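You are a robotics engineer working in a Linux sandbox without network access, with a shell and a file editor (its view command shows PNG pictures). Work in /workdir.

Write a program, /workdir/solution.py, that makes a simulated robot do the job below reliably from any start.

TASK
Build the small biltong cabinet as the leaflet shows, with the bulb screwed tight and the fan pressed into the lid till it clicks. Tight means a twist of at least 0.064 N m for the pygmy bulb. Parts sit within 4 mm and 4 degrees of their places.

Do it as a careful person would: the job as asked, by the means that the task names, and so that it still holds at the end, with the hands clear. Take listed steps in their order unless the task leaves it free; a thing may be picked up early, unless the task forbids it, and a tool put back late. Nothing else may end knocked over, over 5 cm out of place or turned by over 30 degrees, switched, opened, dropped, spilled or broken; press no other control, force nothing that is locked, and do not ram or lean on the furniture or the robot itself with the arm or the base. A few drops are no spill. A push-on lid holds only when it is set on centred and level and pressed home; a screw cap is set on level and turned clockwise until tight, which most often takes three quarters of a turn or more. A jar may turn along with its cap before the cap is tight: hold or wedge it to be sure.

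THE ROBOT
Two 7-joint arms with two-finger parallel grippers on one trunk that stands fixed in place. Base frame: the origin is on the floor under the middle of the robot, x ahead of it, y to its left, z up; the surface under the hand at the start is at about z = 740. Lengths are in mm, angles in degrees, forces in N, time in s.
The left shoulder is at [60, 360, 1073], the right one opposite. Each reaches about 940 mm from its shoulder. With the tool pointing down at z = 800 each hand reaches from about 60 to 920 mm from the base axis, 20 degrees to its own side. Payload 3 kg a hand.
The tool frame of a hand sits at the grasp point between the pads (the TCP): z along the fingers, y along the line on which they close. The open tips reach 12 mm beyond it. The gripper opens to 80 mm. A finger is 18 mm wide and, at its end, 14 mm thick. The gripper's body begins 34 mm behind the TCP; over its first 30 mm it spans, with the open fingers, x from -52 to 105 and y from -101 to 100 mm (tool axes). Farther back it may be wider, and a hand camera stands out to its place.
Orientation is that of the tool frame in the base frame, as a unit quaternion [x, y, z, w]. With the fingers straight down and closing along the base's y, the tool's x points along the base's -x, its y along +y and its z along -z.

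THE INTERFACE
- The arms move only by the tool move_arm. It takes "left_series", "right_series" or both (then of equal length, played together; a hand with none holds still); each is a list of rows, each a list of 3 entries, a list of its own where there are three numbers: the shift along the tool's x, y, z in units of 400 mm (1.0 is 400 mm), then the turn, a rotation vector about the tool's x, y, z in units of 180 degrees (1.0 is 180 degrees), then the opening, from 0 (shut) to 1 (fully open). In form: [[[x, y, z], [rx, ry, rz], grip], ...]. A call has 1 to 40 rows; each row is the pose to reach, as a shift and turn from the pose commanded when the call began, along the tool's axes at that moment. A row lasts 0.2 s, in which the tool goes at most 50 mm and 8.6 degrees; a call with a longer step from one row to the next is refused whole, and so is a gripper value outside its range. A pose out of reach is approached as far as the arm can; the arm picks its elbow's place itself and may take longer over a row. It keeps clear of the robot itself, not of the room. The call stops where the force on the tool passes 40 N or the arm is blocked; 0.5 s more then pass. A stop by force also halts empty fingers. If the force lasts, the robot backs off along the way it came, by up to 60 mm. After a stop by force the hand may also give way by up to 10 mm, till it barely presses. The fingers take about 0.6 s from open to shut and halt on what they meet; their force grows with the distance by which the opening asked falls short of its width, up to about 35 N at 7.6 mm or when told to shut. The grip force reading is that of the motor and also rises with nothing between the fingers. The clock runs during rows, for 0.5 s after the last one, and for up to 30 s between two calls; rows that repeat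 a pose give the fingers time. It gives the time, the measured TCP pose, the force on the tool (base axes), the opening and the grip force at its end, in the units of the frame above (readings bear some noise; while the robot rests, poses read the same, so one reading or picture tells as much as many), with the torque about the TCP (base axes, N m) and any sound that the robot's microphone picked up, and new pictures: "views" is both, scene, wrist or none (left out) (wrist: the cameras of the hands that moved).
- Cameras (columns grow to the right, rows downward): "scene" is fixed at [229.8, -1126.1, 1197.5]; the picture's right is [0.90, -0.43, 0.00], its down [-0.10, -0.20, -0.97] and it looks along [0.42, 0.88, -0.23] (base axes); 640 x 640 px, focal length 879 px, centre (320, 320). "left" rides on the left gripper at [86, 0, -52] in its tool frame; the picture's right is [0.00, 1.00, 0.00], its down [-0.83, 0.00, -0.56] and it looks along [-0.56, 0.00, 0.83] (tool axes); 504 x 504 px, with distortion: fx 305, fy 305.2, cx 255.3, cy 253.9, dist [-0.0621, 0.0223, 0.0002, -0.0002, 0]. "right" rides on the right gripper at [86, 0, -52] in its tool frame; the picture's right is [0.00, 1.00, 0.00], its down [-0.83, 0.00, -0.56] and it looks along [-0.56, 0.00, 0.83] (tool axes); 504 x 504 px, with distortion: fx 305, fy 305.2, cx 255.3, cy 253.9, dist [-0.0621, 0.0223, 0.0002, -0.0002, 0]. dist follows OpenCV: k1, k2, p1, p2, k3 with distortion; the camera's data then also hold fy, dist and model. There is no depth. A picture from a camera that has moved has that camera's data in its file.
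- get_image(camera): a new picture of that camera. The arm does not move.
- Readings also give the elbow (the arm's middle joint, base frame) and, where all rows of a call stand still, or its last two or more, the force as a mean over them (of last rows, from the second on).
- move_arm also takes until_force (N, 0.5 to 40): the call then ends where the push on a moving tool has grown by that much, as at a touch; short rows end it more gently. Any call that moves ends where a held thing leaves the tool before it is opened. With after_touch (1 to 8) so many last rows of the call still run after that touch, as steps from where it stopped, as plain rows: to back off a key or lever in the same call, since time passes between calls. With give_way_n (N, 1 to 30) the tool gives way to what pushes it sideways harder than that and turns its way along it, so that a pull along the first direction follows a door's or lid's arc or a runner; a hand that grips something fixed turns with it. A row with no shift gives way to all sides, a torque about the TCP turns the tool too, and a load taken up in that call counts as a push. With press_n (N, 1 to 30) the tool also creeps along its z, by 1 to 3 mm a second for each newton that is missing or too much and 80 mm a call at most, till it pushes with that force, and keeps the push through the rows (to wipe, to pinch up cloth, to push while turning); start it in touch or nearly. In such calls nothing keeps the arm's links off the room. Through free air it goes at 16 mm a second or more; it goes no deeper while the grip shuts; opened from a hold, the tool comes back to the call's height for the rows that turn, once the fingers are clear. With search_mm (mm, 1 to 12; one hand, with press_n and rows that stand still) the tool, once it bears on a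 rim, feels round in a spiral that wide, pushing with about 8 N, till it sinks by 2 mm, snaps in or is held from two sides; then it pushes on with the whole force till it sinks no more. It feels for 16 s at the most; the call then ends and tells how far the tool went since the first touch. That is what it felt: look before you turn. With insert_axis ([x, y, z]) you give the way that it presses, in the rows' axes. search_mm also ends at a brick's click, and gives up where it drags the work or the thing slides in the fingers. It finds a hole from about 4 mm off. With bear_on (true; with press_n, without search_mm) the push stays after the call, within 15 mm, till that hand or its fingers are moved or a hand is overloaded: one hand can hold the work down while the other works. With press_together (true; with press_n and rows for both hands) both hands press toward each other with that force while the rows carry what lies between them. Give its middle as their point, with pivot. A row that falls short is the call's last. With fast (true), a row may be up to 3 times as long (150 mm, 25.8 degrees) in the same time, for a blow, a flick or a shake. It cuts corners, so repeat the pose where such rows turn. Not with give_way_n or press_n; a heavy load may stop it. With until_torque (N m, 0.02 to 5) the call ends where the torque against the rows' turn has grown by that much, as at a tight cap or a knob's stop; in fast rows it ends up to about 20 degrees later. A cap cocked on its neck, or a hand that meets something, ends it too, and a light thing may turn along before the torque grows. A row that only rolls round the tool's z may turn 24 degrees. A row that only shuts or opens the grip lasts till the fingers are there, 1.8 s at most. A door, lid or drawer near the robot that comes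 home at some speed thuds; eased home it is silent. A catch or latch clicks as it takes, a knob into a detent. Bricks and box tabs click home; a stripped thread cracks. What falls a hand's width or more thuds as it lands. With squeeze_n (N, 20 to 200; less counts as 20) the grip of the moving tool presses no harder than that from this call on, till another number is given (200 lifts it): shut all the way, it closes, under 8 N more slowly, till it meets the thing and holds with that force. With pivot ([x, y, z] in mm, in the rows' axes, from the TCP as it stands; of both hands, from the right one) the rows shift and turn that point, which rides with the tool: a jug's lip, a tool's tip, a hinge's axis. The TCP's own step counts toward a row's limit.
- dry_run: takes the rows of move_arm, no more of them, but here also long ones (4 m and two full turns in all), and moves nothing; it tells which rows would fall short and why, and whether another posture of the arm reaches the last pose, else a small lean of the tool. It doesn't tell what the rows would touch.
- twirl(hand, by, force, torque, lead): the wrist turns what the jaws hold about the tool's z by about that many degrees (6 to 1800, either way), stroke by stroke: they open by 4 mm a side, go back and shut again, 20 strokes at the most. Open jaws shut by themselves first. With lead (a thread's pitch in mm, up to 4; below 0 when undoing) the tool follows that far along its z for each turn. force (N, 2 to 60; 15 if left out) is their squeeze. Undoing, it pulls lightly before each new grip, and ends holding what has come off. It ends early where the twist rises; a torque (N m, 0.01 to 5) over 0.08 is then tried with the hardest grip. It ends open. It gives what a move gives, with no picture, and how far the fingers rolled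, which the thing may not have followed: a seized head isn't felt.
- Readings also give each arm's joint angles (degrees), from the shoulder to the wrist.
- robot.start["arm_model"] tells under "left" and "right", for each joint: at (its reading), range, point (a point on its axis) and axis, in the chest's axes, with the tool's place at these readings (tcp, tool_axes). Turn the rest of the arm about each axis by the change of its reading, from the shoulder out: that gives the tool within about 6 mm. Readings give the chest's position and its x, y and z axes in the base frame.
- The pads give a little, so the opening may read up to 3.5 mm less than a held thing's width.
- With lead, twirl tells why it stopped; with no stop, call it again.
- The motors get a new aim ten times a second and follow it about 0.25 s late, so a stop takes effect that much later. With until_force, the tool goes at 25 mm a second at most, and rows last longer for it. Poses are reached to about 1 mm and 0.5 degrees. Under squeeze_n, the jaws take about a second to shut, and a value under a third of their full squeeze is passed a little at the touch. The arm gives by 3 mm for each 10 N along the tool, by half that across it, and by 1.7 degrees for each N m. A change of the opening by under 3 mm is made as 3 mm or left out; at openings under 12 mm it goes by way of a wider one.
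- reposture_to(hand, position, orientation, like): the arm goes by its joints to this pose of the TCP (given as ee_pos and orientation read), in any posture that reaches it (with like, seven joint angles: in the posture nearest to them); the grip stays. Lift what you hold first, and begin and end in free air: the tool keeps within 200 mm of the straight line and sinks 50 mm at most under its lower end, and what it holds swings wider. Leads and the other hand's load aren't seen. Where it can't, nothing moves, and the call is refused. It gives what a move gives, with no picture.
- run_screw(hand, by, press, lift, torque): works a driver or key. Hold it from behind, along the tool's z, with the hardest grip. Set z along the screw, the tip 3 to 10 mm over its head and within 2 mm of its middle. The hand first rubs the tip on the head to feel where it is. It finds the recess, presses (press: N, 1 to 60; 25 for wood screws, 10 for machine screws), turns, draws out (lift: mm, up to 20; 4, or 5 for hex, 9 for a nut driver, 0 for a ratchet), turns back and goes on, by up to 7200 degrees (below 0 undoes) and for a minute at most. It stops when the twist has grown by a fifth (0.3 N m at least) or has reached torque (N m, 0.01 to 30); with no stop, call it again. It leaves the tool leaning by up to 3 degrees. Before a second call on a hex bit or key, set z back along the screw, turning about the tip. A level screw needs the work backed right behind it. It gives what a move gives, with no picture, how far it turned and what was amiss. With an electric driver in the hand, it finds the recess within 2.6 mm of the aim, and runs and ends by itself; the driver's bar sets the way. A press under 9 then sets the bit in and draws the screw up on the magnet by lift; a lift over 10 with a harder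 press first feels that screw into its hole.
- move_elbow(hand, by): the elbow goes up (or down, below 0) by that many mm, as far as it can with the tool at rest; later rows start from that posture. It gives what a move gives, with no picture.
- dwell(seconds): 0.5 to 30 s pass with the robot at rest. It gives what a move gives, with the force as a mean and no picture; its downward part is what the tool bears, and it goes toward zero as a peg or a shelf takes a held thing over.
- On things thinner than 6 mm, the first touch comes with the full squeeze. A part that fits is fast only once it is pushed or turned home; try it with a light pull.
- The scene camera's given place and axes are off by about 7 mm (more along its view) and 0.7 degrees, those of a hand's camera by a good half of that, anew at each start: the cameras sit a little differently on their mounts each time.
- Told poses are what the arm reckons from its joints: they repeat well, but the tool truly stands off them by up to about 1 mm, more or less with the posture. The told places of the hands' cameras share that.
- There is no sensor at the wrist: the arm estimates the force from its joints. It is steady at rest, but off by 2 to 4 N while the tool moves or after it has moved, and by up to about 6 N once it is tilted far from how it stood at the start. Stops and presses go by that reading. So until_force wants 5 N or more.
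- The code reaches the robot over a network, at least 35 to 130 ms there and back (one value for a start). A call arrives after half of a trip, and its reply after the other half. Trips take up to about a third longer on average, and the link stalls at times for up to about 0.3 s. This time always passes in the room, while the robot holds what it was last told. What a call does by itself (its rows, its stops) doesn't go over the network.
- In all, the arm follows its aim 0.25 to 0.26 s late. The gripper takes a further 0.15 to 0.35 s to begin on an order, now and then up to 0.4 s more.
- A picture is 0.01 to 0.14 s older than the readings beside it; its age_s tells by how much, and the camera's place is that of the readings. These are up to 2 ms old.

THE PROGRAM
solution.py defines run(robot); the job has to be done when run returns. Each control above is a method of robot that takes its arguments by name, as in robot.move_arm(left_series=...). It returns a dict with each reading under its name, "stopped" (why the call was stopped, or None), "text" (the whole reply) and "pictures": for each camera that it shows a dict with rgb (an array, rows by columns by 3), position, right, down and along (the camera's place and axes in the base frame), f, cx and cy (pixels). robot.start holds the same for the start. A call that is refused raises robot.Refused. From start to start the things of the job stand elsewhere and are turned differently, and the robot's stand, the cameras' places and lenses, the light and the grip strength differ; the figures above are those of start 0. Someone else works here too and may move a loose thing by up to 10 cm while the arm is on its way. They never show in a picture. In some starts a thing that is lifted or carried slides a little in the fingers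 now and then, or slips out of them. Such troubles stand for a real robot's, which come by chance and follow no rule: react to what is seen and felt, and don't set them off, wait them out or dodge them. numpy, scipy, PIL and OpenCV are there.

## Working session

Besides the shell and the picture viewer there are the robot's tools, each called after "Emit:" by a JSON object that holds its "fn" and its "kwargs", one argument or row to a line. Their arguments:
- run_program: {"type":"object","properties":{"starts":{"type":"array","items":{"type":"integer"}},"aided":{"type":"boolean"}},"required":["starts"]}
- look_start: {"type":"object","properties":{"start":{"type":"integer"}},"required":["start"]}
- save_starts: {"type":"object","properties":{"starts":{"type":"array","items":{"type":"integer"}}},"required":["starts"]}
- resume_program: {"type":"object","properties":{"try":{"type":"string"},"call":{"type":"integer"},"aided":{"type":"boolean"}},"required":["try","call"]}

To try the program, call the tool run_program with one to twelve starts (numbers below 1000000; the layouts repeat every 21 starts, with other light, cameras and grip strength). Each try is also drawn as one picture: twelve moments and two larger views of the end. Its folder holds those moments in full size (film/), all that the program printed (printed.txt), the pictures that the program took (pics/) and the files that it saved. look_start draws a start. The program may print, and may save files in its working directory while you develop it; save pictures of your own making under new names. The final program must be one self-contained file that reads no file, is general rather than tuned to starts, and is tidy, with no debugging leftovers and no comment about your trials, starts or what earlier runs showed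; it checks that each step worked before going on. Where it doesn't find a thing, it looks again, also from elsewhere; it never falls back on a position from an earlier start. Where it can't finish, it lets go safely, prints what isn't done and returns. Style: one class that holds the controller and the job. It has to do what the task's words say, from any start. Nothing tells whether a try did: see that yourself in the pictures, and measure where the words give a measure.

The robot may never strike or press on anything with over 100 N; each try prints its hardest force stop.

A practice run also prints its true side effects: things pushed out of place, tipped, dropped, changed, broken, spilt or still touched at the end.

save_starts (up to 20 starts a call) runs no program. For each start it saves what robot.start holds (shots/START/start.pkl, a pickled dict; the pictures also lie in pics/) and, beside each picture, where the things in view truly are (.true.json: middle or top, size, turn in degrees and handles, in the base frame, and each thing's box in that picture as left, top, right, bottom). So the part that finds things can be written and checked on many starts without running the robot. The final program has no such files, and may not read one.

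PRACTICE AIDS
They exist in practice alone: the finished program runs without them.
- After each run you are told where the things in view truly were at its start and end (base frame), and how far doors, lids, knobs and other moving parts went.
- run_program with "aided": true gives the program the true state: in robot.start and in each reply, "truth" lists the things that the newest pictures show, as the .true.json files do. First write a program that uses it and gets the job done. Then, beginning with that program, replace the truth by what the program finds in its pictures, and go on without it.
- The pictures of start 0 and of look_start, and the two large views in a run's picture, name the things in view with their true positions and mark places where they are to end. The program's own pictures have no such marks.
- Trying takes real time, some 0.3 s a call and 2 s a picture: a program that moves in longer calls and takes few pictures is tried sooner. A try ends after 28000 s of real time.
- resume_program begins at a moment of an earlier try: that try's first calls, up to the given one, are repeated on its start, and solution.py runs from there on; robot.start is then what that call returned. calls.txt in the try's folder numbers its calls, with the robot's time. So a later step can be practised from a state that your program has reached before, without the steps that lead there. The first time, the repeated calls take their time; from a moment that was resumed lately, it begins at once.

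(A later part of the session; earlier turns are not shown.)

```bash
cd /workdir; ls; ls dev; wc -l src/*.py; cat dev/mk.sh; cat dev/mkexp.sh
```

```text
__pycache__
dev
pics
runs
shots
solution.py
src
src_026
start0
tools_list.py
__pycache__
cam.py
e1.py
e10.py
e11.py
e12.py
e13.py
e14.py
e15.py
e2.py
e3.py
e4.py
e5.py
e6.py
e7.py
e8.py
e9.py
ed.py
explib.py
fitlib.py
harness.py
mk.sh
mkexp.sh
mont.py
p1.py
p2.py
p3.py
p4.py
refit.py
replay.py
show.py
smoke.py
stats.py
sum.sh
t1.py
t10.py
t11.py
t12.py
t13.py
t14.py
t15.py
t16.py
t17.py
t18.py
t19.py
t2.py
t20.py
t21.py
t3.py
t4.py
t5.py
t6.py
t7.py
t8.py
t9.py
vis.py
x1.py
x2.py
  179 src/1_head.py
  118 src/2_parts.py
  297 src/3_vision.py
  185 src/4_motion.py
  591 src/5_job.py
 1370 total
#!/bin/bash
cd /workdir; cat src/[1-5]_*.py > solution.py
[ "$1" = final ] || cat dev/harness.py >> solution.py
python3 -m py_compile solution.py && wc -l solution.py
#!/bin/bash
# usage: mkexp.sh expfile [run:view]   builds solution.py = src + harness + state + experiment
cd /workdir; cat src/[1-5]_*.py dev/harness.py > solution.py
if [ -n "$2" ]; then python3 - "$2" >> solution.py <<'P'
import sys,pickle,base64,numpy as np
run,i=sys.argv[1].split(':'); d=pickle.load(open(f'/workdir/runs/{run}/v{int(i):03d}.pkl','rb'))
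def L(x):
    if isinstance(x,np.ndarray): return ('A',x.tolist())
    if isinstance(x,dict): return {k:L(v) for k,v in x.items()}
    if isinstance(x,(list,tuple)): return [L(v) for v in x]
    if isinstance(x,np.generic): return x.item()
    return x
st={k:d.get(k) for k in('mount_error','greys','loose','built','cabinet','load','opening','racks','lost')}; st['mounts']={h:[np.mean(m,0)]*20 for h,m in d['mounts'].items()}
print('STATE=',repr(L(st))); print('call',d['call'],file=sys.stderr)
P
fi
cat dev/$1 >> solution.py; python3 -m py_compile solution.py
```

```bash
cd /workdir; cat src/1_head.py src/2_parts.py
```

```text
"""Build the small biltong cabinet: base, bulb, shield, posts, panels, rods, lid and fan.

Lengths are in mm and angles in degrees. A pose is a 4 x 4 matrix in the robot's base frame.
A part's own frame has its origin in the middle of its foot and z up; a rod's lies on its axis.
"""
from itertools import groupby, product
from types import SimpleNamespace

import cv2
import numpy as np
from numpy.linalg import inv, norm
from scipy.ndimage import map_coordinates
from scipy.spatial.transform import Rotation

# The robot and its workspace.
TABLE, TABLE_EDGE = 740.0, 510.0
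WORKSPACE = ((TABLE_EDGE, 950), (-290, 690))
SHOULDER = {"left": np.array([60, 360, 1073.0]), "right": np.array([60, -360, 1073.0])}
REACH = 712
ROLL_MIDDLE = {"left": -45, "right": 45}
FINGERS_DOWN = np.diag([-1.0, 1.0, -1.0, 1.0])
PARKED = {"left": (400, 550, 1050), "right": (420, -400, 1050)}
TRAVEL_HEIGHT = 1025
HOVER = 8

# Both hands reach the site with their fingers straight down; the siding is clear of the finished cabinet.
SITE = (598, 160)
SIDING = (560, -150)
# Each hand stands a fallen part up at its stage. A panel that lies flat is turned in the clearing, and then drawn to
# where it overhangs the table: its middle, and the way its top points.
STAGE = {"left": (560, 400), "right": (560, -240)}
CLEARING = (560, 450)
OVERHANG = ((545, 500), 160)

# Sweeps of the survey: hand, its place, its heading and pitch. Calibration: distance, heading, pitch, roll.
SWEEPS = [[("left", (700, 550, 1060), 0, -15), ("left", (680, 380, 1060), 0, -10), ("left", (680, 190, 1040), -20, 0),
           ("right", (660, -30, 1025), 20, 0), ("right", (720, -150, 1025), 0, 0)],
          [("left", (720, 420, 1060), 70, 0), ("left", (640, 470, 1060), 30, 0), ("left", (720, 150, 1040), -45, 0),
           ("right", (700, 30, 1050), 45, 0), ("right", (640, -120, 1040), -20, 0)],
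          [("left", (520, 480, 1060), 0, 0), ("left", (500, 250, 1060), 0, 0), ("right", (500, -100, 1040), 0, 0)]]
CALIBRATION_VIEWS = [(260, 0, 0, 0), (180, 0, -25, 0), (230, 70, -10, 0), (330, 35, 0, 0), (220, 20, -10, -18),
                     (220, -20, -10, 18), (230, -70, -10, 0)]
EDGE_DIRECTIONS = 16
PLAUSIBLE = 0.28  # how well a picture must bear out a pose that is already known closely
CORNERS = np.mgrid[-1:2:2, -1:2:2, -1:2:2].reshape(3, -1).T

# The leaflet's steps after the base: the part, its place and its turn in the base's frame.
SOCKETS = [(60, -85), (60, 85), (-60, -85), (-60, 85)]
STEPS = [("bulb", (0, 0, 44.5), 0), ("shield", (0, 0, 34.5), 0), *[("post", (x, y, 10), 0) for x, y in SOCKETS],
         *[("end panel", (0, y, 35), 0) for y in (-85, 85)], *[("clear panel", (x, 0, 35), 90) for x in (-60, 60)],
         *[("rod", (x, 0, 188), 90) for x in (31, 0, -31)], ("lid", (0, 0, 197), 0), ("fan", (0, 0, 214), 0)]

# size: half length, half width, bottom and top. symmetry: the turn that leaves it the same, 0 if round.
# tint: a disc in log(R/G), log(G/B), measured against the table. rest: its height as it is laid out.
# sure: how well a picture must bear it out.
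WOOD, RED = (0.14, 0.30, 0.27), (0.55, 0.4, 0.5)
LOOKS = {
    "base": dict(size=(81, 106, 0, 34.5), symmetry=180, tint=WOOD, rest=0, sure=0.56),
    "lid": dict(size=(81, 106, 0, 15.5), symmetry=180, tint=WOOD, rest=0, sure=0.62),
    "post": dict(size=(10, 10, 0, 195), symmetry=90, tint=RED, rest=6, sure=0.45),
    "end panel": dict(size=(55, 2, 0, 168), symmetry=180, tint=WOOD, rest=8, sure=0.43),
    "clear panel": dict(size=(80, 2, 0, 168), symmetry=180, tint=(-0.4, -0.1, 0.36), rest=8, sure=0.4),
    "rod": dict(size=(100, 6, -6, 6), symmetry=180, tint=(0.3, 0.45, 0.33), rest=24, sure=0.7),
    "fan": dict(size=(23, 23, 0, 32), symmetry=0, tint=(-0.55, -0.65, 0.6), rest=0, sure=0.5),
    "shield": dict(size=(28, 28, 0, 69), symmetry=0, tint=(-0.05, -0.1, 0.4), rest=0, sure=0.62),
    "bulb": dict(size=(13.3, 13.3, 0, 55), symmetry=0, tint=(-0.03, 0, 0.25), rest=4, sure=0.55),
    "post top": dict(size=(10, 10, 0, 195), symmetry=90, tint=RED, rest=10, sure=0.4),
    "frame": dict(size=(70, 95, 0, 205), symmetry=180, tint=RED, rest=0, sure=0.4),
}
RACKS = {"post": (23, 23, -6, 26), "end panel": (45, 12, -8, 40), "clear panel": (45, 12, -8, 40),
         "rod": (70, 18, -24, 4), "bulb": (18, 18, -4, 14)}

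# grip: the grasp point's offset towards the camera, its height, and the steps in which the hand may turn round it.
# jaws: their width on it and around it, and their squeeze. heading: the hand's best one, against its arm.
# lean: the tool axis about which the hand may lean to reach it, and how far.
# play: how far it may shift along and turn about the heading, the jaws' line and the vertical in the fingers.
# overlook: the offset from its seat, outwards and up, at which the camera sees both. rim: the height at which it
# would be caught if it missed. stop: the height at which it comes to rest. tolerance: how well it is lined up.
HANDLING = {
    "base": dict(hands=("left", "right"), grip=(0, 57, 10), jaws=(27.5, 60, 200), heading=0, lean=(1, 48),
                 play=(4, 2, 4, 1, 2, 15)),
    "bulb": dict(hands=("right",), grip=(0, 42, 10), jaws=(26.5, 48, 20), heading=0, lean=(1, 0),
                 play=(1, 0.7, 2, 0, 2, 0), overlook=(0, 110), rim=12, stop=7.5, tolerance=0.7),
    "shield": dict(hands=("right", "left"), grip=(0, 63, 10), jaws=(56.2, 80, 20), heading=180, lean=(1, 48),
                   play=(2, 1, 2, 0, 2, 0), overlook=(0, 100), rim=5.5, stop=0, tolerance=0.8),
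    "post": dict(hands=("left",), grip=(0, 172.5, 90), jaws=(20.2, 44, 200), heading=0, lean=(0, 0),
                 play=(2, 0.8, 2, 0.6, 1.5, 0.8), overlook=(0, 55), rim=24.5, stop=0, tolerance=0.4),
    "end panel": dict(hands=("left",), grip=(15.5, 145.5, 180), jaws=(4, 28, 200), heading=0, lean=(0, 7),
                      play=(3, 0.5, 2, 0.2, 1, 0.3), overlook=(30, 182), rim=170, stop=0, tolerance=0.6),
    "clear panel": dict(hands=("left",), grip=(45, 145.5, 180), jaws=(4, 28, 200), heading=0, lean=(0, 7),
                        play=(3, 0.5, 2, 0.2, 1, 0.3), overlook=(30, 182), rim=170, stop=0, tolerance=0.6),
    "rod": dict(hands=("right",), grip=(20, 2.5, 180), jaws=(10.8, 18, 200), heading=0, lean=(1, 0),
                play=(3, 0.6, 2, 0, 2, 0.6), overlook=(0, 120), rim=21, stop=0, tolerance=0.9),
    "lid": dict(hands=("right",), grip=(0, 31.5, 10), jaws=(53.2, 80, 200), heading=180, lean=(1, 48),
                play=(2, 1, 2, 0.6, 1.5, 8), overlook=(0, 35), rim=8, stop=0, tolerance=1.0),
    "fan": dict(hands=("right",), grip=(0, 29, 10), jaws=(44.8, 66, 200), heading=0, lean=(1, 36),
                play=(2, 0.8, 2, 0, 2, 0), overlook=(0, 110), rim=15, stop=1.2, tolerance=0.6),
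}


class CabinetBuilder:
    """Finds the parts with the hand cameras, and puts them together with both arms."""

    def __init__(self, robot):
        self.robot = robot
        self.random = np.random.default_rng(0)
        self.parts = self.describe_parts()
        self.tool, self.width, self.sounds = {}, {}, ""
        self.read(robot.start)
        self.opening = {hand: min(width, 80) for hand, width in self.width.items()}
        self.mounts = {hand: [inv(self.tool[hand]) @ self.camera_pose(robot.start["pictures"][hand])]
                       for hand in SHOULDER}
        self.mount_error = {hand: np.eye(4) for hand in SHOULDER}
        self.grey = {}
        self.loose = []  # (part, pose) of what is known to lie about
        self.built = []  # (part, place in the cabinet)
        self.racks = []  # (rack, pose)
        self.lost = {}  # for a kind of part, where one that has gone astray was last
        self.load = None
        self.cabinet = None

    # ------------------------------------------------------------------ geometry

    @staticmethod
    def frame(shift=(0, 0, 0), turn=(0, 0, 0)):
        """A pose, or a stack of poses, from shifts and rotation vectors."""
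        turn = np.asarray(turn, float)
        pose = np.tile(np.eye(4), turn.shape[:-1] + (1, 1))
        pose[..., :3, :3] = Rotation.from_rotvec(turn, degrees=True).as_matrix()
        pose[..., :3, 3] = shift
        return pose

    @staticmethod
    def turn_of(pose):
        return Rotation.from_matrix(pose[:3, :3]).as_rotvec(degrees=True)

    @staticmethod
    def yaw_of(pose):
        return np.degrees(np.arctan2(pose[1, 0], pose[0, 0]))

    @staticmethod
    def apply(pose, points):
        return np.asarray(points, float) @ pose[:3, :3].T + pose[:3, 3]

    @staticmethod
    def unit(vectors):
        return vectors / np.maximum(norm(vectors, axis=-1, keepdims=True), 1e-9)

    @staticmethod
    def box(low, high):
        """A box, as the map that takes the cube from -1 to 1 onto it."""
        low, high = np.array(low, float), np.array(high, float)
        box = np.diag([*(high - low) / 2, 1.0])
        box[:3, 3] = (high + low) / 2
        return box

    def outside(self, box, points):
        """How far points lie from a box; below zero inside it."""
        excess = (np.abs(self.apply(inv(box), points)) - 1) * norm(box[:3, :3], axis=0)
        return norm(np.maximum(excess, 0), axis=-1) + np.minimum(excess.max(-1), 0)

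    def raised(self, pose, height):
        return self.frame((0, 0, height)) @ pose

    @staticmethod
    def is_upright(pose):
        return pose[2, 2] > np.cos(np.radians(25))

    @staticmethod
    def wrapped(angle, period=360):
        return (angle + period / 2) % period - period / 2

    def centre(self, part, pose):
        return self.apply(pose, part.box[:3, 3])

    def turned(self, part, turn):
        """The move that turns a part about its middle, in its own frame."""
        return self.frame(part.box[:3, 3], turn) @ self.frame(-part.box[:3, 3])

    # ------------------------------------------------------------------ the parts' shapes
    # A shape is a list of samples (point, surface normal, direction into the face).
    # Samples of a round skin have no such direction: they count where they lie on the silhouette.

    def face(self, corners, normal=(0, 0, 1)):
        """The border of a flat face, counter-clockwise about its normal; clockwise for a hole."""
        corners, samples = np.array(corners, float), []
        for start, end in zip(corners, np.roll(corners, -1, 0)):
            length, along = norm(end - start), self.unit(end - start)
            trim = min(1.5, length / 4)
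            for step in np.linspace(trim, length - trim, int(np.clip(length / 4, 5, 30))):
                samples.append([start + step * along, normal, np.cross(normal, along)])
        return np.array(samples)

    def rectangle(self, x, y, half_x, half_y, z):
        return [(x + a * half_x, y + b * half_y, z) for a, b in ((-1, -1), (1, -1), (1, 1), (-1, 1))]

    def prism(self, section, height):
        """Both ends and the outer side faces of an upright prism."""
        section = np.array(section, float)
        low, high = (np.c_[section, np.full(len(section), z)] for z in (0, height))
        faces = [self.face(high), self.face(low[::-1], (0, 0, -1))]
        for i in range(len(section)):
            normal = self.unit(np.cross(low[i] - low[i - 1], (0, 0, 1)))
            if (low @ normal).max() < low[i] @ normal + 0.1:
                faces.append(self.face([low[i - 1], low[i], high[i], high[i - 1]], normal))
        return np.concatenate(faces)

    @staticmethod
    def revolve(rings, count):
        """Turn samples that lie in the x-z plane about the z axis."""
        turns = Rotation.from_euler("z", np.arange(count) * 360 / count, degrees=True).as_matrix()
        return np.einsum("tij,rsj->rtsi", turns, np.array(rings, float)).reshape(-1, 3, 3)

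    def circle(self, radius, z, inward=-1):
        return self.revolve([[(radius, 0, z), (0, 0, 1), (inward, 0, 0)]], int(2.4 * radius))

    def rims(self, radius, height):
        """Where a cylinder's wall ends."""
        return self.revolve([[(radius, 0, 0), (1, 0, 0), (0, 0, 1)], [(radius, 0, height), (1, 0, 0), (0, 0, -1)]], 48)

    def skin(self, profile):
        """A surface of revolution from its (radius, height) corners, bottom to top."""
        profile, rings, previous = np.array(profile, float), [], None
        for start, end in zip(profile, profile[1:]):
            slope = np.arctan2(start[0] - end[0], end[1] - start[1])
            places = [(start, a) for a in np.arange(previous, slope, 0.2)] if previous is not None else []
            count = max(2, int(norm(end - start) / 4))
            places += [(start + (end - start) * (k + 0.5) / count, slope) for k in range(count)]
            rings += [[(r, 0, z), (np.cos(a), 0, np.sin(a)), (0, 0, 0)] for (r, z), a in places]
            previous = slope
        return self.revolve(rings, 72)

    def moved(self, pose, shape):
        shape = shape @ pose[:3, :3].T
        shape[:, 0] += pose[:3, 3]
        return shape

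    def shape_at(self, part, pose):
        return self.moved(pose, part.shape if self.is_upright(pose) else part.tipped_shape)

    def describe_shapes(self):
        """What shows of each part when it stands, and when it is tipped."""
        corner = np.array([(10, -2.5), (4, -2.5), (4, 2.5), (10, 2.5), (10, 10)])
        grooved = np.concatenate([corner @ self.frame(turn=(0, 0, 90 * k))[:2, :2].T for k in range(4)])
        post_top = self.face(np.c_[grooved, np.full(len(grooved), 195)])
        notch = ((8.7, 168), (7, 164.5), (7, 147), (-7, 147), (-7, 164.5), (-8.7, 168))
        notches = [(x + dx, z) for x in (31, 0, -31) for dx, z in notch]
        stand_up, lay_down = self.frame((0, 2, 0), (90, 0, 0)), self.frame((-100, 0, 0), (0, 90, 0))
        shapes = {
            "base": [self.face(self.rectangle(0, 0, 81, 106, 34.5))]
                    + [self.face(self.rectangle(x, y, 10.5, 10.5, 34.5)[::-1]) for x, y in SOCKETS],
            "bulb": [self.skin([(0, 17.5), (7.8, 17.5), (13.25, 26.8), (13.25, 46.7), (5, 55), (0, 55)]),
                     self.circle(5, 55)],
            "shield": [self.circle(28.1, 69)],
            "post": [self.prism(grooved, 195)],
            "post top": [post_top],
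            "frame": [self.moved(self.frame((x, y, 10)), post_top) for x, y in SOCKETS],
            "end panel": [self.moved(stand_up, self.prism([(-55, 0), (55, 0), (55, 168), *notches, (-55, 168)], 4))],
            "clear panel": [self.moved(stand_up, self.prism([(-80, 0), (80, 0), (80, 168), (-80, 168)], 4))],
            "rod": [self.moved(lay_down, self.skin([(0, 0), (6, 0), (6, 200), (0, 200)]))],
            "lid": [self.face(self.rectangle(0, 0, 81, 106, 15.5)), self.circle(26.5, 32, 1)],
            "fan": [self.circle(23, 32), self.skin([(0, 0), (23, 0), (23, 32)])],
        }
        flanks = {"shield": [self.skin([(28.1, 0), (28.1, 69), (0, 77)]), self.rims(28.1, 69)],
                  "fan": [self.rims(23, 32)], "bulb": [self.skin([(0, 0), (6.8, 3), (6.8, 17.5)])]}
        return {name: (np.concatenate(pieces), np.concatenate(pieces + flanks.get(name, [])))
                for name, pieces in shapes.items()}

    def solid(self, half_x, half_y, bottom, top):
        """A box, and points that fill it."""
        low, high = (-half_x, -half_y, bottom), (half_x, half_y, top)
        ticks = [np.linspace(a, b, int((b - a) / 12) + 3) for a, b in zip(low, high)]
        return SimpleNamespace(box=self.box(low, high), bulk=np.stack(np.meshgrid(*ticks), -1).reshape(-1, 3), top=top)

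    def describe_parts(self):
        parts, shapes = {}, self.describe_shapes()
        for name, looks in LOOKS.items():
            part = parts[name] = self.solid(*looks["size"])
            vars(part).update(looks, **HANDLING.get(name, {}), name=name)
            part.shape, part.tipped_shape = shapes[name]
            part.radii = np.sqrt((part.box[:3, :3] ** 2).sum() - np.diag(part.box)[:3] ** 2)
            part.rack = self.solid(*RACKS[name]) if name in RACKS else None
            part.ends = [self.turned(part, (turn, 0, 0)) for turn in (0, 180)[:1 + (name in ("post", "clear panel"))]]
            if not part.symmetry:
                radius = part.size[0]
                part.bulk[:, :2] *= radius / np.maximum(norm(part.bulk[:, :2], axis=1, keepdims=True), radius)
        return parts

    def pad_borders(self, hand):
        """The edges of the black finger pads that a hand's own camera sees, in the tool frame."""
        y, samples = self.width[hand] / 2 + 9.4, []
        for s in (-1, 1):
            samples += [[(9, s * y, z), (1, 0, 0), (0, -s, 0)] for z in np.linspace(-4, 8.5, 10)]
            samples += [[(9, s * (y - dy), 9.95), (1, 0, 0), (0, 0, -1)] for dy in np.linspace(1, 7, 10)]
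            samples += [[(-9, s * (y - dy), -4.95), (0, 0, -1), (1, 0, 0)] for dy in np.linspace(2, 7, 10)]
        return np.array(samples, float)
```

```bash
cd /workdir; cat src/3_vision.py
```

```text
    # ------------------------------------------------------------------ seeing

    def camera_pose(self, picture):
        axes = np.array([picture["right"], picture["down"], picture["along"]]).T
        return self.frame(picture["position"], self.turn_of(axes))

    def look(self, hand):
        """A new picture. Its camera's place also tells the tool's pose, more finely than the readings."""
        picture = self.robot.get_image(camera=hand)["pictures"][hand]
        camera = self.camera_pose(picture)
        self.mounts[hand].append(inv(self.tool[hand]) @ camera)
        mount = np.mean(self.mounts[hand], axis=0)
        self.tool[hand] = camera @ inv(self.frame(mount[:3, 3], self.turn_of(mount)))
        rgb = picture["rgb"].astype(np.float32)
        view = SimpleNamespace(hand=hand, camera=camera, tool=self.tool[hand], rgb=rgb, size=np.array(rgb.shape[1::-1]),
                               focal=np.array([picture["f"], picture.get("fy", picture["f"])]),
                               centre=np.array([picture["cx"], picture["cy"]]),
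                               dist=picture.get("dist", np.zeros(5)), gripper=[], tint=None)
        logs = np.log(cv2.GaussianBlur(rgb, (0, 0), 1.0) + 4)
        view.chroma = logs[..., :2] - logs[..., 1:]
        if hand not in self.grey:
            self.attune(view)
        view.chroma -= self.grey[hand]
        view.gripper = self.own_boxes(hand)
        return view

    def attune(self, view):
        """Learn a camera's colour cast from the table, and its rough place on its mount from the hand's own pads."""
        spots = np.mgrid[slice(*WORKSPACE[0], 10), slice(*WORKSPACE[1], 10)].reshape(2, -1).T
        pixels = self.project(view, np.c_[spots, np.full(len(spots), TABLE)])
        columns, rows = pixels[self.in_picture(view, pixels)].astype(int).T
        self.grey[view.hand] = np.median(view.chroma[rows, columns], axis=0)
        pads = SimpleNamespace(tipped_shape=self.pad_borders(view.hand), tint=(0, 0, 0.7), symmetry=0, top=0)
        pose, quality = self.fit([view], pads, view.tool, (18, 18, 18, 0, 0, 0))
        if quality > 0.55:
            self.mount_error[view.hand] = self.frame(view.camera[:3, :3].T @ (view.tool - pose)[:3, 3])

    def own_boxes(self, hand):
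        """The parts of the gripper that stand in its camera's way."""
        inner = self.width[hand] / 2 - 0.5
        boxes = [self.box((-60, -110, -120), (36, 110, -33))]
        for side in (-1, 1):
            boxes.append(self.box((-11, side * inner, -12), (11, side * (inner + 18), 13)))
            boxes.append(self.box((-14, side * (inner + 3), -34), (14, side * (inner + 34), -6)))
        return [self.tool[hand] @ box for box in boxes]

    def project(self, view, points):
        seen = self.apply(inv(view.camera @ self.mount_error[view.hand]), points)
        x, y = (seen[..., k] / np.maximum(seen[..., 2], 1.0) for k in (0, 1))
        k1, k2, p1, p2, k3 = view.dist
        r2 = np.minimum(x * x + y * y, 3)
        gain = 1 + r2 * (k1 + r2 * (k2 + r2 * k3))
        bent = (x * gain + 2 * p1 * x * y + p2 * (r2 + 2 * x * x), y * gain + p1 * (r2 + 2 * y * y) + 2 * p2 * x * y)
        return np.stack(bent, -1) * view.focal + view.centre

    @staticmethod
    def in_picture(view, pixels):
        return ((pixels > 5) & (pixels < view.size - 6)).all(-1)

    def outline(self, view, shape, hidden):
        """The samples that show as edges: their points, their inward normals in the picture, their share."""
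        eye = (view.camera @ self.mount_error[view.hand])[:3, 3]
        sight = self.unit(eye - shape[:, 0])
        facing = (sight * shape[:, 1]).sum(1)
        is_round = ~shape[:, 2].any(1)
        beside_grazing_face = np.abs((sight * shape[:, 2]).sum(1) + 0.025) < 0.025
        shows = np.where(is_round, np.abs(facing) < 0.044, (facing > 0.1) & ~beside_grazing_face)
        points, normal, inward = shape[shows].transpose(1, 0, 2)
        is_round = is_round[shows, None]
        tangent = np.cross(normal, np.where(is_round, sight[shows], inward))
        pixels, along, into = self.project(view, [points, points + tangent, points + np.where(is_round, -normal, inward)])
        across = self.unit(along - pixels)[:, ::-1] * (-1, 1)
        across *= np.where((across * (into - pixels)).sum(1) < 0, -1, 1)[:, None]
        free = self.in_picture(view, pixels)
        for box in hidden:
            start = self.apply(inv(box), eye)
            ray = self.apply(inv(box), points) - start + 1e-9
            entry, leave = np.sort([(-1 - start) / ray, (1 - start) / ray], axis=0)
            free &= entry.max(1) > np.minimum(leave.min(1), 0.97)
        return points[free], across[free], free.sum() / max(len(free), 1)

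    def edge_maps(self, view, part):
        """For each direction, how surely a pixel lies on an edge that has the part's tint on that side."""
        smooth = cv2.GaussianBlur(view.rgb, (0, 0), 0.9)
        level = smooth.mean(2, keepdims=True) + 25
        gx, gy = (cv2.Sobel(smooth, cv2.CV_32F, a, 1 - a, scale=1 / 8) / level for a in (1, 0))
        xx, yy, xy = ((a * b).sum(2) for a, b in ((gx, gx), (gy, gy), (gx, gy)))
        offset = (view.chroma - np.float32(part.tint[:2])) / part.tint[2]
        tinted = np.exp(-(offset * offset).sum(2) ** 2)
        maps = []
        for angle in np.arange(EDGE_DIRECTIONS) * 2 * np.pi / EDGE_DIRECTIONS:
            c, s = np.float32(np.cos(angle)), np.float32(np.sin(angle))
            across = np.abs(c * c * xx + 2 * c * s * xy + s * s * yy)
            edge = np.maximum(np.sqrt(across) - 1.5 * np.sqrt(np.abs(xx + yy - across)), 0) ** 2
            beside = np.roll(tinted, (-round(2.4 * s), -round(2.4 * c)), (0, 1))
            maps.append(edge / (edge + 0.03 ** 2) * beside)
        return np.array(maps)

    def layers(self, view, part, slack):
        """Edge maps that forgive a miss of about so many pixels."""
        if view.tint != part.tint:
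            view.tint, view.maps = part.tint, {0: self.edge_maps(view, part)}
        if slack not in view.maps:
            disc = cv2.getStructuringElement(cv2.MORPH_ELLIPSE, (2 * slack - 1,) * 2)
            view.maps[slack] = np.array([cv2.GaussianBlur(cv2.dilate(layer, disc), (0, 0), slack * 0.5)
                                         for layer in view.maps[0]])
        return view.maps[slack]

    def scores(self, view, maps, points, across, moves):
        """How well an outline lies on the edge maps after each of the given moves."""
        pick = np.linspace(0, len(points) - 1, min(len(points), 120)).astype(int)
        layers = np.rint(np.arctan2(across[pick, 1], across[pick, 0]) * EDGE_DIRECTIONS / (2 * np.pi)).astype(int)
        pixels = self.project(view, points[pick] @ moves[:, :3, :3].transpose(0, 2, 1) + moves[:, None, :3, 3])
        columns, rows = np.rint(pixels.clip(0, view.size - 1)).astype(int).transpose(2, 0, 1)
        return (maps[layers % EDGE_DIRECTIONS, rows, columns] * self.in_picture(view, pixels)).mean(1)

    def find_edges(self, view, points, across, reach):
        """The strongest change of colour within so many pixels across each sample."""
        steps = np.arange(-reach - 1.5, reach + 1.6, 0.5)
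        pixels = self.project(view, points)
        beside = np.array([-1, 0, 1.0])[:, None, None, None] * (across[:, ::-1] * (-1, 1))[:, None]
        spots = pixels[:, None] + steps[:, None] * across[:, None] + beside
        colour = np.stack([map_coordinates(view.rgb[..., k], [spots[..., 1], spots[..., 0]], order=1, mode="nearest")
                           for k in range(3)], -1).mean(0)
        change = norm(colour[:, 4:] + colour[:, 3:-1] - colour[:, 1:-3] - colour[:, :-4], axis=-1) / 2
        best = change[:, 1:-1].argmax(1) + 1
        before, peak, after = (change[np.arange(len(best)), best + k] for k in (-1, 0, 1))
        shift = steps[best + 2] + 0.25 * (before - after) / np.minimum(before - 2 * peak + after, -1e-6)
        weight = (peak >= np.maximum(before, after)) * peak ** 2 / (peak ** 2 + 12 ** 2)
        return pixels + (shift * (weight > 0))[:, None] * across, weight

    def refine(self, sights, pivot, spread, reaches, start):
        """Robust least squares on edges. A sight is (view, shape, boxes that hide it, whether it may move).

        Six unknowns move the shapes about the pivot and six more the camera on its mount;
        spread tells how far each may plausibly go."""
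        prior = np.diag(4 / np.maximum(spread, 1e-3) ** 2)
        x = np.array(start, float)

        def posed(values):
            move = pivot @ self.frame(values[:3], values[3:6]) @ inv(pivot)
            mount = self.frame(values[6:9], values[9:])
            return [(SimpleNamespace(**{**vars(view), "camera": view.camera @ mount}), move if moves else np.eye(4))
                    for view, _, _, moves in sights]

        def misses(values):
            return np.concatenate([((self.project(view, self.apply(move, points)) - edges) * across).sum(1)
                                   for (view, move), (points, across, edges, _) in zip(posed(values), matches)])

        for reach in reaches:
            matches = []
            for (view, move), (_, shape, hidden, _) in zip(posed(x), sights):
                points, across, _ = self.outline(view, self.moved(move, shape), hidden)
                matches.append((self.apply(inv(move), points), across, *self.find_edges(view, points, across, reach)))
            miss, strength = misses(x), np.concatenate([match[3] for match in matches])
            slopes = np.stack([(misses(x + step) - miss) / 0.01 for step in np.eye(12) * 0.01], 1)
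            change = np.zeros(12)
            for scale in np.geomspace(reach, max(0.4, reach / 8), 6):
                weight = 4 * strength / (1 + ((miss + slopes @ change) / scale) ** 2) ** 2
                change = -np.linalg.solve(slopes.T @ (slopes * weight[:, None]) + prior,
                                          slopes.T @ (weight * miss) + prior @ x)
            x += change
        return x

    def things(self):
        """All parts whose poses are known, but for the one in the hand."""
        return self.loose + [(part, self.cabinet @ place) for part, place in self.built]

    def screens(self, view, part, pose):
        """The boxes that may hide some of a part: the gripper, the other parts, the racks."""
        others = self.things()
        if self.load:
            others.append((self.load.part, self.tool[self.load.hand] @ self.load.held))
        boxes = [at @ other.box for other, at in others if norm(self.centre(other, at) - self.centre(part, pose)) > 15]
        if not self.is_upright(pose):
            boxes += [at @ rack.box for rack, at in self.racks]
        elif part.top > 100:
            boxes.append(self.box((0, -1000, 0), (2000, 1000, TABLE + 45)))
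        return view.gripper + boxes

    def outlines(self, views, part, pose):
        """The part's outline in those of the pictures that show some of it."""
        shape = self.shape_at(part, pose)
        outlines = [(view, *self.outline(view, shape, self.screens(view, part, pose))) for view in views]
        return [outline for outline in outlines if len(outline[1]) >= 12]

    def support(self, outlines, part, slack, moves):
        """How well the pictures bear out an outline after each of the moves (0 to 1)."""
        total = sum(share * self.scores(view, self.layers(view, part, slack), points, across, moves)
                    for view, points, across, share in outlines)
        return total / sum(share for *_, share in outlines) if outlines else np.zeros(len(moves))

    def quality(self, views, part, pose):
        return self.support(self.outlines(views, part, pose), part, 1, np.eye(4)[None])[0]

    def fit(self, views, part, pose, spread, pivot=None, slack=3):
        """The part's pose near a guess, and how well the pictures bear it out.

        spread is how far the guess may be off: shifts along and turns about the pivot's axes."""
        pivot = pose if pivot is None else pivot
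        spread, outlines = np.array(spread, float), self.outlines(views, part, pose)
        spread[5] *= part.symmetry > 0 or abs(pivot[:3, 2] @ pose[:3, 2]) < 0.9
        if not outlines:
            return pose, 0.0
        tries = self.random.uniform(-1, 1, (1500, 6)) * self.random.uniform(0.3, 1.3, (1500, 1)).clip(0, 1)
        for forgiven, steps in ((slack, (0.2, 0.12)), (slack // 3, (0.1, 0.05, 0.03))):
            for step in steps:
                moves = pivot @ self.frame(tries[:, :3] * spread[:3], tries[:, 3:] * spread[3:]) @ inv(pivot)
                merit = self.support(outlines, part, forgiven, moves) - 0.01 * (tries * tries).sum(1)
                best = tries[np.argsort(-merit)[:25]]
                tries = np.r_[best, np.repeat(best, 20, 0) + self.random.normal(0, step, (500, 6))].clip(-1, 1)
        sights = [(view, self.shape_at(part, pose), self.screens(view, part, pose), True) for view, *_ in outlines]
        x = self.refine(sights, pivot, np.r_[spread, np.zeros(6)], (2, 1.5, 1), np.r_[best[0] * spread, np.zeros(6)])
        pose = pivot @ self.frame(x[:3], x[3:6]) @ inv(pivot) @ pose
        return pose, self.quality(views, part, pose)

    def fit_resting(self, view, part, pose, shift, turn):
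        """A fit of a part whose height is known from what it rests on."""
        pivot = self.frame((*self.centre(part, pose)[:2], pose[2, 3]))
        found, quality = self.fit([view], part, pose, (shift, shift, 2, 0, 0, turn), pivot)
        return self.raised(found, pose[2, 3] - found[2, 3]), quality

    def prominence(self, view, part, pose):
        """One if the picture has the part's top and most of its outline in plain sight, else less."""
        share = self.outline(view, self.shape_at(part, pose), self.screens(view, part, pose))[2]
        return min(1, share / 0.5) * self.in_picture(view, self.project(view, self.apply(pose, (0, 0, part.top))))

    def guesses(self, view, part, rest, count, slack=3):
        """Where in the workspace the picture may show the part, resting in the given way: the best few poses."""
        layers = self.layers(view, part, slack)
        size = norm(rest[:2, :3] @ part.box[:3, :3])
        step = slack * (4 / 3 if size > 50 else 1)
        shifts = np.mgrid[-48:48:step, -48:48:step, :1].reshape(3, -1).T
        moves = self.frame(shifts, np.zeros_like(shifts))
        yaws = np.arange(0, max(part.symmetry, 1) if self.is_upright(rest) else 360, min(15, 110 * slack / size))
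        hidden = view.gripper + self.screens(view, part, rest)[::-1][:int(part.top > 100 and self.is_upright(rest))]
        guesses = []
        for tile in np.mgrid[slice(*WORKSPACE[0], 96), slice(*WORKSPACE[1], 96), :1].reshape(3, -1).T + (40, 40, 0):
            seen = self.in_picture(view, self.project(view, tile + shifts + (0, 0, self.apply(rest, part.bulk)[:, 2].max())))
            away = min(norm(tile[:2] - SHOULDER[hand][:2]) for hand in getattr(part, "hands", SHOULDER))
            if seen.mean() < 0.2 or norm(tile[:2] - view.camera[:2, 3]) > 440 or away > 930:
                continue
            for yaw in yaws:
                pose = self.frame(tile, (0, 0, yaw)) @ rest
                points, across, share = self.outline(view, self.shape_at(part, pose), hidden)
                if share < 0.3:
                    continue
                few = slice(None, None, len(points) // 12 + 1)
                likely = moves[np.argsort(-self.scores(view, layers, points[few], across[few], moves) * seen)[:40]]
                merit = self.scores(view, layers, points, across, likely) * min(1, share / 0.6)
                guesses += [(merit[k], likely[k] @ pose) for k in np.argsort(-merit)[:6] if merit[k] > 0.25]
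        poses = []
        for _, pose in sorted(guesses, key=lambda guess: -guess[0]):
            if len(poses) < count and all(norm((pose - other)[:3, 3]) > 8 + size / 5 for other in poses):
                poses.append(pose)
        return poses

    def search(self, view, part, height, count=1):
        """Where the picture shows the part standing at a height: (pose, quality)s, the best first."""
        fits = [self.fit_resting(view, part, pose, 8, 300 / norm(part.size[:2]))
                for pose in self.guesses(view, part, self.frame((0, 0, height)), 3 * count + 1)]
        return sorted([(pose, quality * self.prominence(view, part, pose)) for pose, quality in fits], key=lambda hit: -hit[1])

    def search_fallen(self, views, part):
        """Where the pictures together show a part that may lie or lean anyhow: (pose, quality)s."""
        depths, guesses = self.frame(np.outer(np.arange(-70, 36, 5), (0, 0, 1)), np.zeros((22, 3))), []
        for tilt, view in product((0, 35, 65, 90), views):
            rest = self.frame(turn=(0, tilt, 0) if part.name == "rod" else (tilt, 0, 0))
            bulk = self.apply(rest, part.bulk)
            for pose in self.guesses(view, part, self.frame((*-bulk.mean(0)[:2], TABLE + 10 - bulk[:, 2].min())) @ rest, 12, 6):
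                if self.is_vacant(part, pose, -1, 0.3):
                    sight = self.camera_towards(view, self.centre(part, pose))
                    outlines = self.outlines(views, part, pose)
                    merit = self.support(outlines, part, 9, sight @ depths @ inv(sight)).max()
                    guesses.append((merit * self.coverage(outlines), pose, sight))
        tried, hits = [], []
        for _, pose, sight in sorted(guesses, key=lambda guess: -guess[0]):
            if len(hits) < 24 and sum(norm(other - sight[:3, 3]) < 50 for other in tried) < 6:
                tried.append(sight[:3, 3])
                hits.append(self.fit_free(views, part, self.fit(views, part, pose, (12, 12, 70, 25, 25, 8), sight, 9)[0]))
        return hits

    @staticmethod
    def coverage(outlines):
        """One if at least two pictures show a part well, else less."""
        return min(1, sorted([0, 0] + [share for *_, share in outlines])[-2] / 0.5)

    def camera_towards(self, view, point):
        """A frame at the point whose z runs along the camera's line of sight to it."""
        turn = Rotation.align_vectors([point - view.camera[:3, 3]], [(0, 0, 1)])[0]
        return self.frame(point, turn.as_rotvec(degrees=True))

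    def fit_free(self, views, part, pose):
        """A fit in all six ways."""
        pivot = pose @ self.frame(part.box[:3, 3])
        pose, quality = self.fit(views, part, pose, np.r_[6, 6, 6, np.minimum(25, 400 / part.radii)], pivot)
        return pose, quality * self.coverage(self.outlines(views, part, pose))
```

```bash
cd /workdir; cat src/4_motion.py
```

```text
    # ------------------------------------------------------------------ moving

    def read(self, reply):
        for hand in SHOULDER:
            turn = Rotation.from_quat(reply[hand + "_orientation"]).as_rotvec(degrees=True)
            self.tool[hand] = self.frame(reply[hand + "_ee_pos"], turn)
            self.width[hand] = reply[hand + "_gripper_width"]
        self.sounds += str(reply.get("heard", ""))
        return reply

    def call(self, control, **arguments):
        """One call to the robot. A load that has left the fingers ends the step."""
        try:
            reply = self.read(getattr(self.robot, control)(**arguments))
        except self.robot.Refused as refusal:
            raise RuntimeError(f"a move was refused: {refusal}") from refusal
        load = self.load
        if load and ("left the tool" in str(reply["stopped"]) or self.width[load.hand] < 0.6 * load.part.jaws[0]):
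            self.lost[load.part.name], self.load = self.load_pose(), None
            self.set_jaws(load.hand, load.part.jaws[1])
            raise RuntimeError(f"the {load.part.name} slipped out of the fingers")
        return reply

    def attitude(self, heading, pitch=0, roll=0):
        """Fingers down with the camera looking along the heading, then leant about the tool's y and x."""
        return (self.frame(turn=(0, 0, heading)) @ FINGERS_DOWN
                @ self.frame(turn=(0, -pitch, 0)) @ self.frame(turn=(roll, 0, 0)))

    @staticmethod
    def bearing(hand, pose):
        x, y, _ = pose[:3, 3] - SHOULDER[hand]
        return np.degrees(np.arctan2(y, x))

    def split(self, hand, pose):
        """A tool pose as position, lean and heading; the heading is counted from the middle of the wrist's range."""
        lean = self.unit(np.cross((0, 0, -1), pose[:3, 2])) * np.degrees(np.arccos(min(1, -pose[2, 2])))
        middle = self.bearing(hand, pose) + ROLL_MIDDLE[hand]
        heading = middle + self.wrapped(self.yaw_of(self.frame(turn=-lean) @ pose @ FINGERS_DOWN) - middle)
        return np.r_[pose[:3, 3], lean[:2], heading]

    def path(self, hand, goal, step, eased=False):
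        """Poses from here to the goal, turning the way round that the wrist allows."""
        start = self.split(hand, self.tool[hand])
        change = self.split(hand, goal) - start
        count = int(max(norm(change[:3]) / step, (norm(change[3:5]) + abs(change[5])) / 8)) + 1
        strides = np.r_[1 / 3, 2 / 3, np.ones(max(count - 2, 0)), 2 / 3, 1 / 3] if eased else np.ones(count)
        states = start + np.outer(np.cumsum(strides) / strides.sum(), change)
        return [self.frame(state[:3], (*state[3:5], 0)) @ self.attitude(state[5]) for state in states]

    def rows(self, hand, poses):
        return {hand + "_series": [[(shift[:3, 3] / 400).tolist(), (self.turn_of(shift) / 180).tolist(), self.opening[hand] / 80]
                                   for shift in inv(self.tool[hand]) @ np.array(poses)]}

    def play(self, hand, poses, **options):
        return self.call("move_arm", **self.rows(hand, poses), **options)

    def move(self, hand, goal, step, **options):
        """Go straight to the goal, in as many calls as it takes. Tells whether the arm was stopped."""
        for _ in range(8):
            poses = self.path(hand, goal, step, eased=not options)
            turning = norm(self.split(hand, goal)[3:] - self.split(hand, self.tool[hand])[3:]) > 140
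            batch = poses[:18 if turning else 40]
            stopped = bool(self.play(hand, batch, **options)["stopped"])
            if stopped or len(batch) == len(poses):
                break
        return stopped

    def go(self, hand, goal, step=40):
        """A move through free air, seen through to its end."""
        for _ in range(3):
            miss = inv(self.tool[hand]) @ goal
            if norm(miss[:3, 3]) < 2.5 and norm(self.turn_of(miss)) < 1.2:
                return
            if self.move(hand, goal, step):
                raise RuntimeError("the hand met something on its way")
        if norm(self.tool[hand][:3, 3] - goal[:3, 3]) > 10:
            raise RuntimeError("the hand doesn't get there")

    def set_jaws(self, hand, opening, **options):
        self.opening[hand] = opening
        self.play(hand, [self.tool[hand]] * 3, **options)

    def overreach(self, hand, pose):
        """How far a tool pose lies beyond the arm's reach; below zero within it."""
        wrist = self.apply(pose, (0, 0, -207)) - SHOULDER[hand]
        along = wrist @ pose[:3, 2]
        return np.hypot(along, norm(wrist - along * pose[:3, 2]) - 88) - REACH

    def in_reach(self, hand, pose):
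        """The pose, drawn towards the shoulder as far as the arm needs."""
        inward = self.frame(2 * self.unit((SHOULDER[hand] - pose[:3, 3]) * (1, 1, 0)))
        for _ in range(200):
            if self.overreach(hand, pose) > 0:
                pose = inward @ pose
        return pose

    def strain(self, hand, pose, heading):
        """How awkward a tool pose is for the arm, given the best heading; infinite if it is out of range."""
        state, beyond = self.split(hand, pose), self.overreach(hand, pose)
        roll = state[5] - self.bearing(hand, pose)
        if beyond > 4 or abs(roll - ROLL_MIDDLE[hand]) > 150:
            return np.inf
        return 0.1 * abs(self.wrapped(roll - heading)) + 0.5 * norm(state[3:5]) + max(0, beyond + 14)

    def body_boxes(self, hand, pose):
        """The room that the gripper's body, its camera and the wrist take, in the frame of the tool at a pose."""
        wrist = pose @ self.frame((0, 0, -207))
        wrist = self.frame(wrist[:3, 3], (0, 0, self.bearing(hand, wrist))) @ self.box((-290, -160, -60), (-20, 85, 60))
        return [self.box((-52, -101, -280), (45, 101, -34)), self.box((45, -45, -280), (105, 45, -34)),
                self.box((-65, -65, -280), (65, 65, -100)), inv(pose) @ wrist]

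    def finger_box(self, opening):
        return self.box((-10, -opening / 2 - 15, -34), (10, opening / 2 + 15, 12))

    def obstacles(self, things):
        """Points that fill these things and line the table's edge."""
        edge = np.linspace((TABLE_EDGE, WORKSPACE[1][0], TABLE), (TABLE_EDGE, WORKSPACE[1][1], TABLE), 100)
        return np.concatenate([edge] + [self.apply(pose, thing.bulk) for thing, pose in things])

    def clearance(self, pose, boxes, points):
        """The least distance from boxes that ride with the tool to the points and to the table."""
        table, gaps = self.box((TABLE_EDGE, -2000, 0), (2000, 2000, TABLE)), []
        for box in pose @ np.array(boxes):
            corners = self.apply(box, CORNERS)
            near = ((points > corners.min(0) - 40) & (points < corners.max(0) + 40)).all(1)
            gaps += [self.outside(table, corners).min(), self.outside(box, points[near]).min(initial=40)]
        return min(gaps)

    def room(self, hand, pose, points, *boxes):
        """The clearance of a hand's body at a pose, and of further boxes that ride with it."""
        return self.clearance(pose, self.body_boxes(hand, pose) + list(boxes), points)

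    def cross(self, hand, goal, floor):
        """Go to the goal in level stretches, no higher over the floor than the things on the way demand."""
        loaded = self.load and self.load.hand == hand
        tip = self.load.held @ self.load.part.box if loaded else self.finger_box(80)
        points = self.obstacles(self.things() + self.racks)
        poses = [self.raised(pose, -pose[2, 3]) for pose in [self.tool[hand], *self.path(hand, goal, 20)]]
        needs = np.full(len(poses), float(floor))
        for k, pose in enumerate(poses):
            while self.room(hand, self.raised(pose, needs[k]), points, tip) < 20:
                needs[k] += 12
        needs = np.minimum(np.maximum.accumulate(needs), np.maximum.accumulate(needs[::-1])[::-1])
        levels = np.maximum(needs[:-1], needs[1:])
        for level, stretch in groupby(range(len(levels)), levels.__getitem__):
            stretch = list(stretch)
            for pose in (poses[stretch[0]], poses[stretch[-1] + 1]):
                self.go(hand, self.in_reach(hand, self.raised(pose, level)))
        self.go(hand, self.in_reach(hand, goal))

    def fly(self, hand, goal):
        """Carry a load low, and an empty hand high. A steep lean is taken up and given up aloft, on the spot."""
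        states = np.array([self.split(hand, pose) for pose in (self.tool[hand], goal)])
        floor = states[:, 2].min() if self.load and self.load.hand == hand else max(TRAVEL_HEIGHT, *states[:, 2])
        for x, y, _, *lean, heading in states:
            if norm(lean) > 55 and norm((states[1] - states[0])[3:5]) > 30:
                floor = TRAVEL_HEIGHT
                self.cross(hand, self.frame((x, y, floor)) @ self.attitude(heading), floor)
        self.cross(hand, goal, floor)

    def park(self, hand):
        if norm(self.tool[hand][:3, 3] - PARKED[hand]) > 20:
            self.fly(hand, self.frame(PARKED[hand]) @ self.attitude(0))

    def travel(self, hand, goal):
        self.park("left" if hand == "right" else "right")
        self.fly(hand, goal)

    def aimed(self, hand, target, distance, attitude):
        """The tool pose from which the camera looks at the target."""
        return self.in_reach(hand, self.frame(target - self.apply(attitude @ self.mounts[hand][0], (0, 0, distance))) @ attitude)

    def view_from(self, hand, target, distance, turn):
        """A picture of the target from one side, and from further off where the hand has no room."""
        attitude = self.attitude(self.bearing(hand, self.frame(target)) + turn)
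        points = self.obstacles(self.things())
        while self.room(hand, self.aimed(hand, target, distance, attitude), points, self.finger_box(80)) < 30:
            distance += 15
        self.travel(hand, self.aimed(hand, target, distance, attitude))
        return self.look(hand)

    def can_follow(self, hand, poses):
        """Whether the arm, as it reckons itself, gets through these poses from where it is."""
        return "every row is in reach" in self.robot.dry_run(**self.rows(hand, poses))["text"]
```

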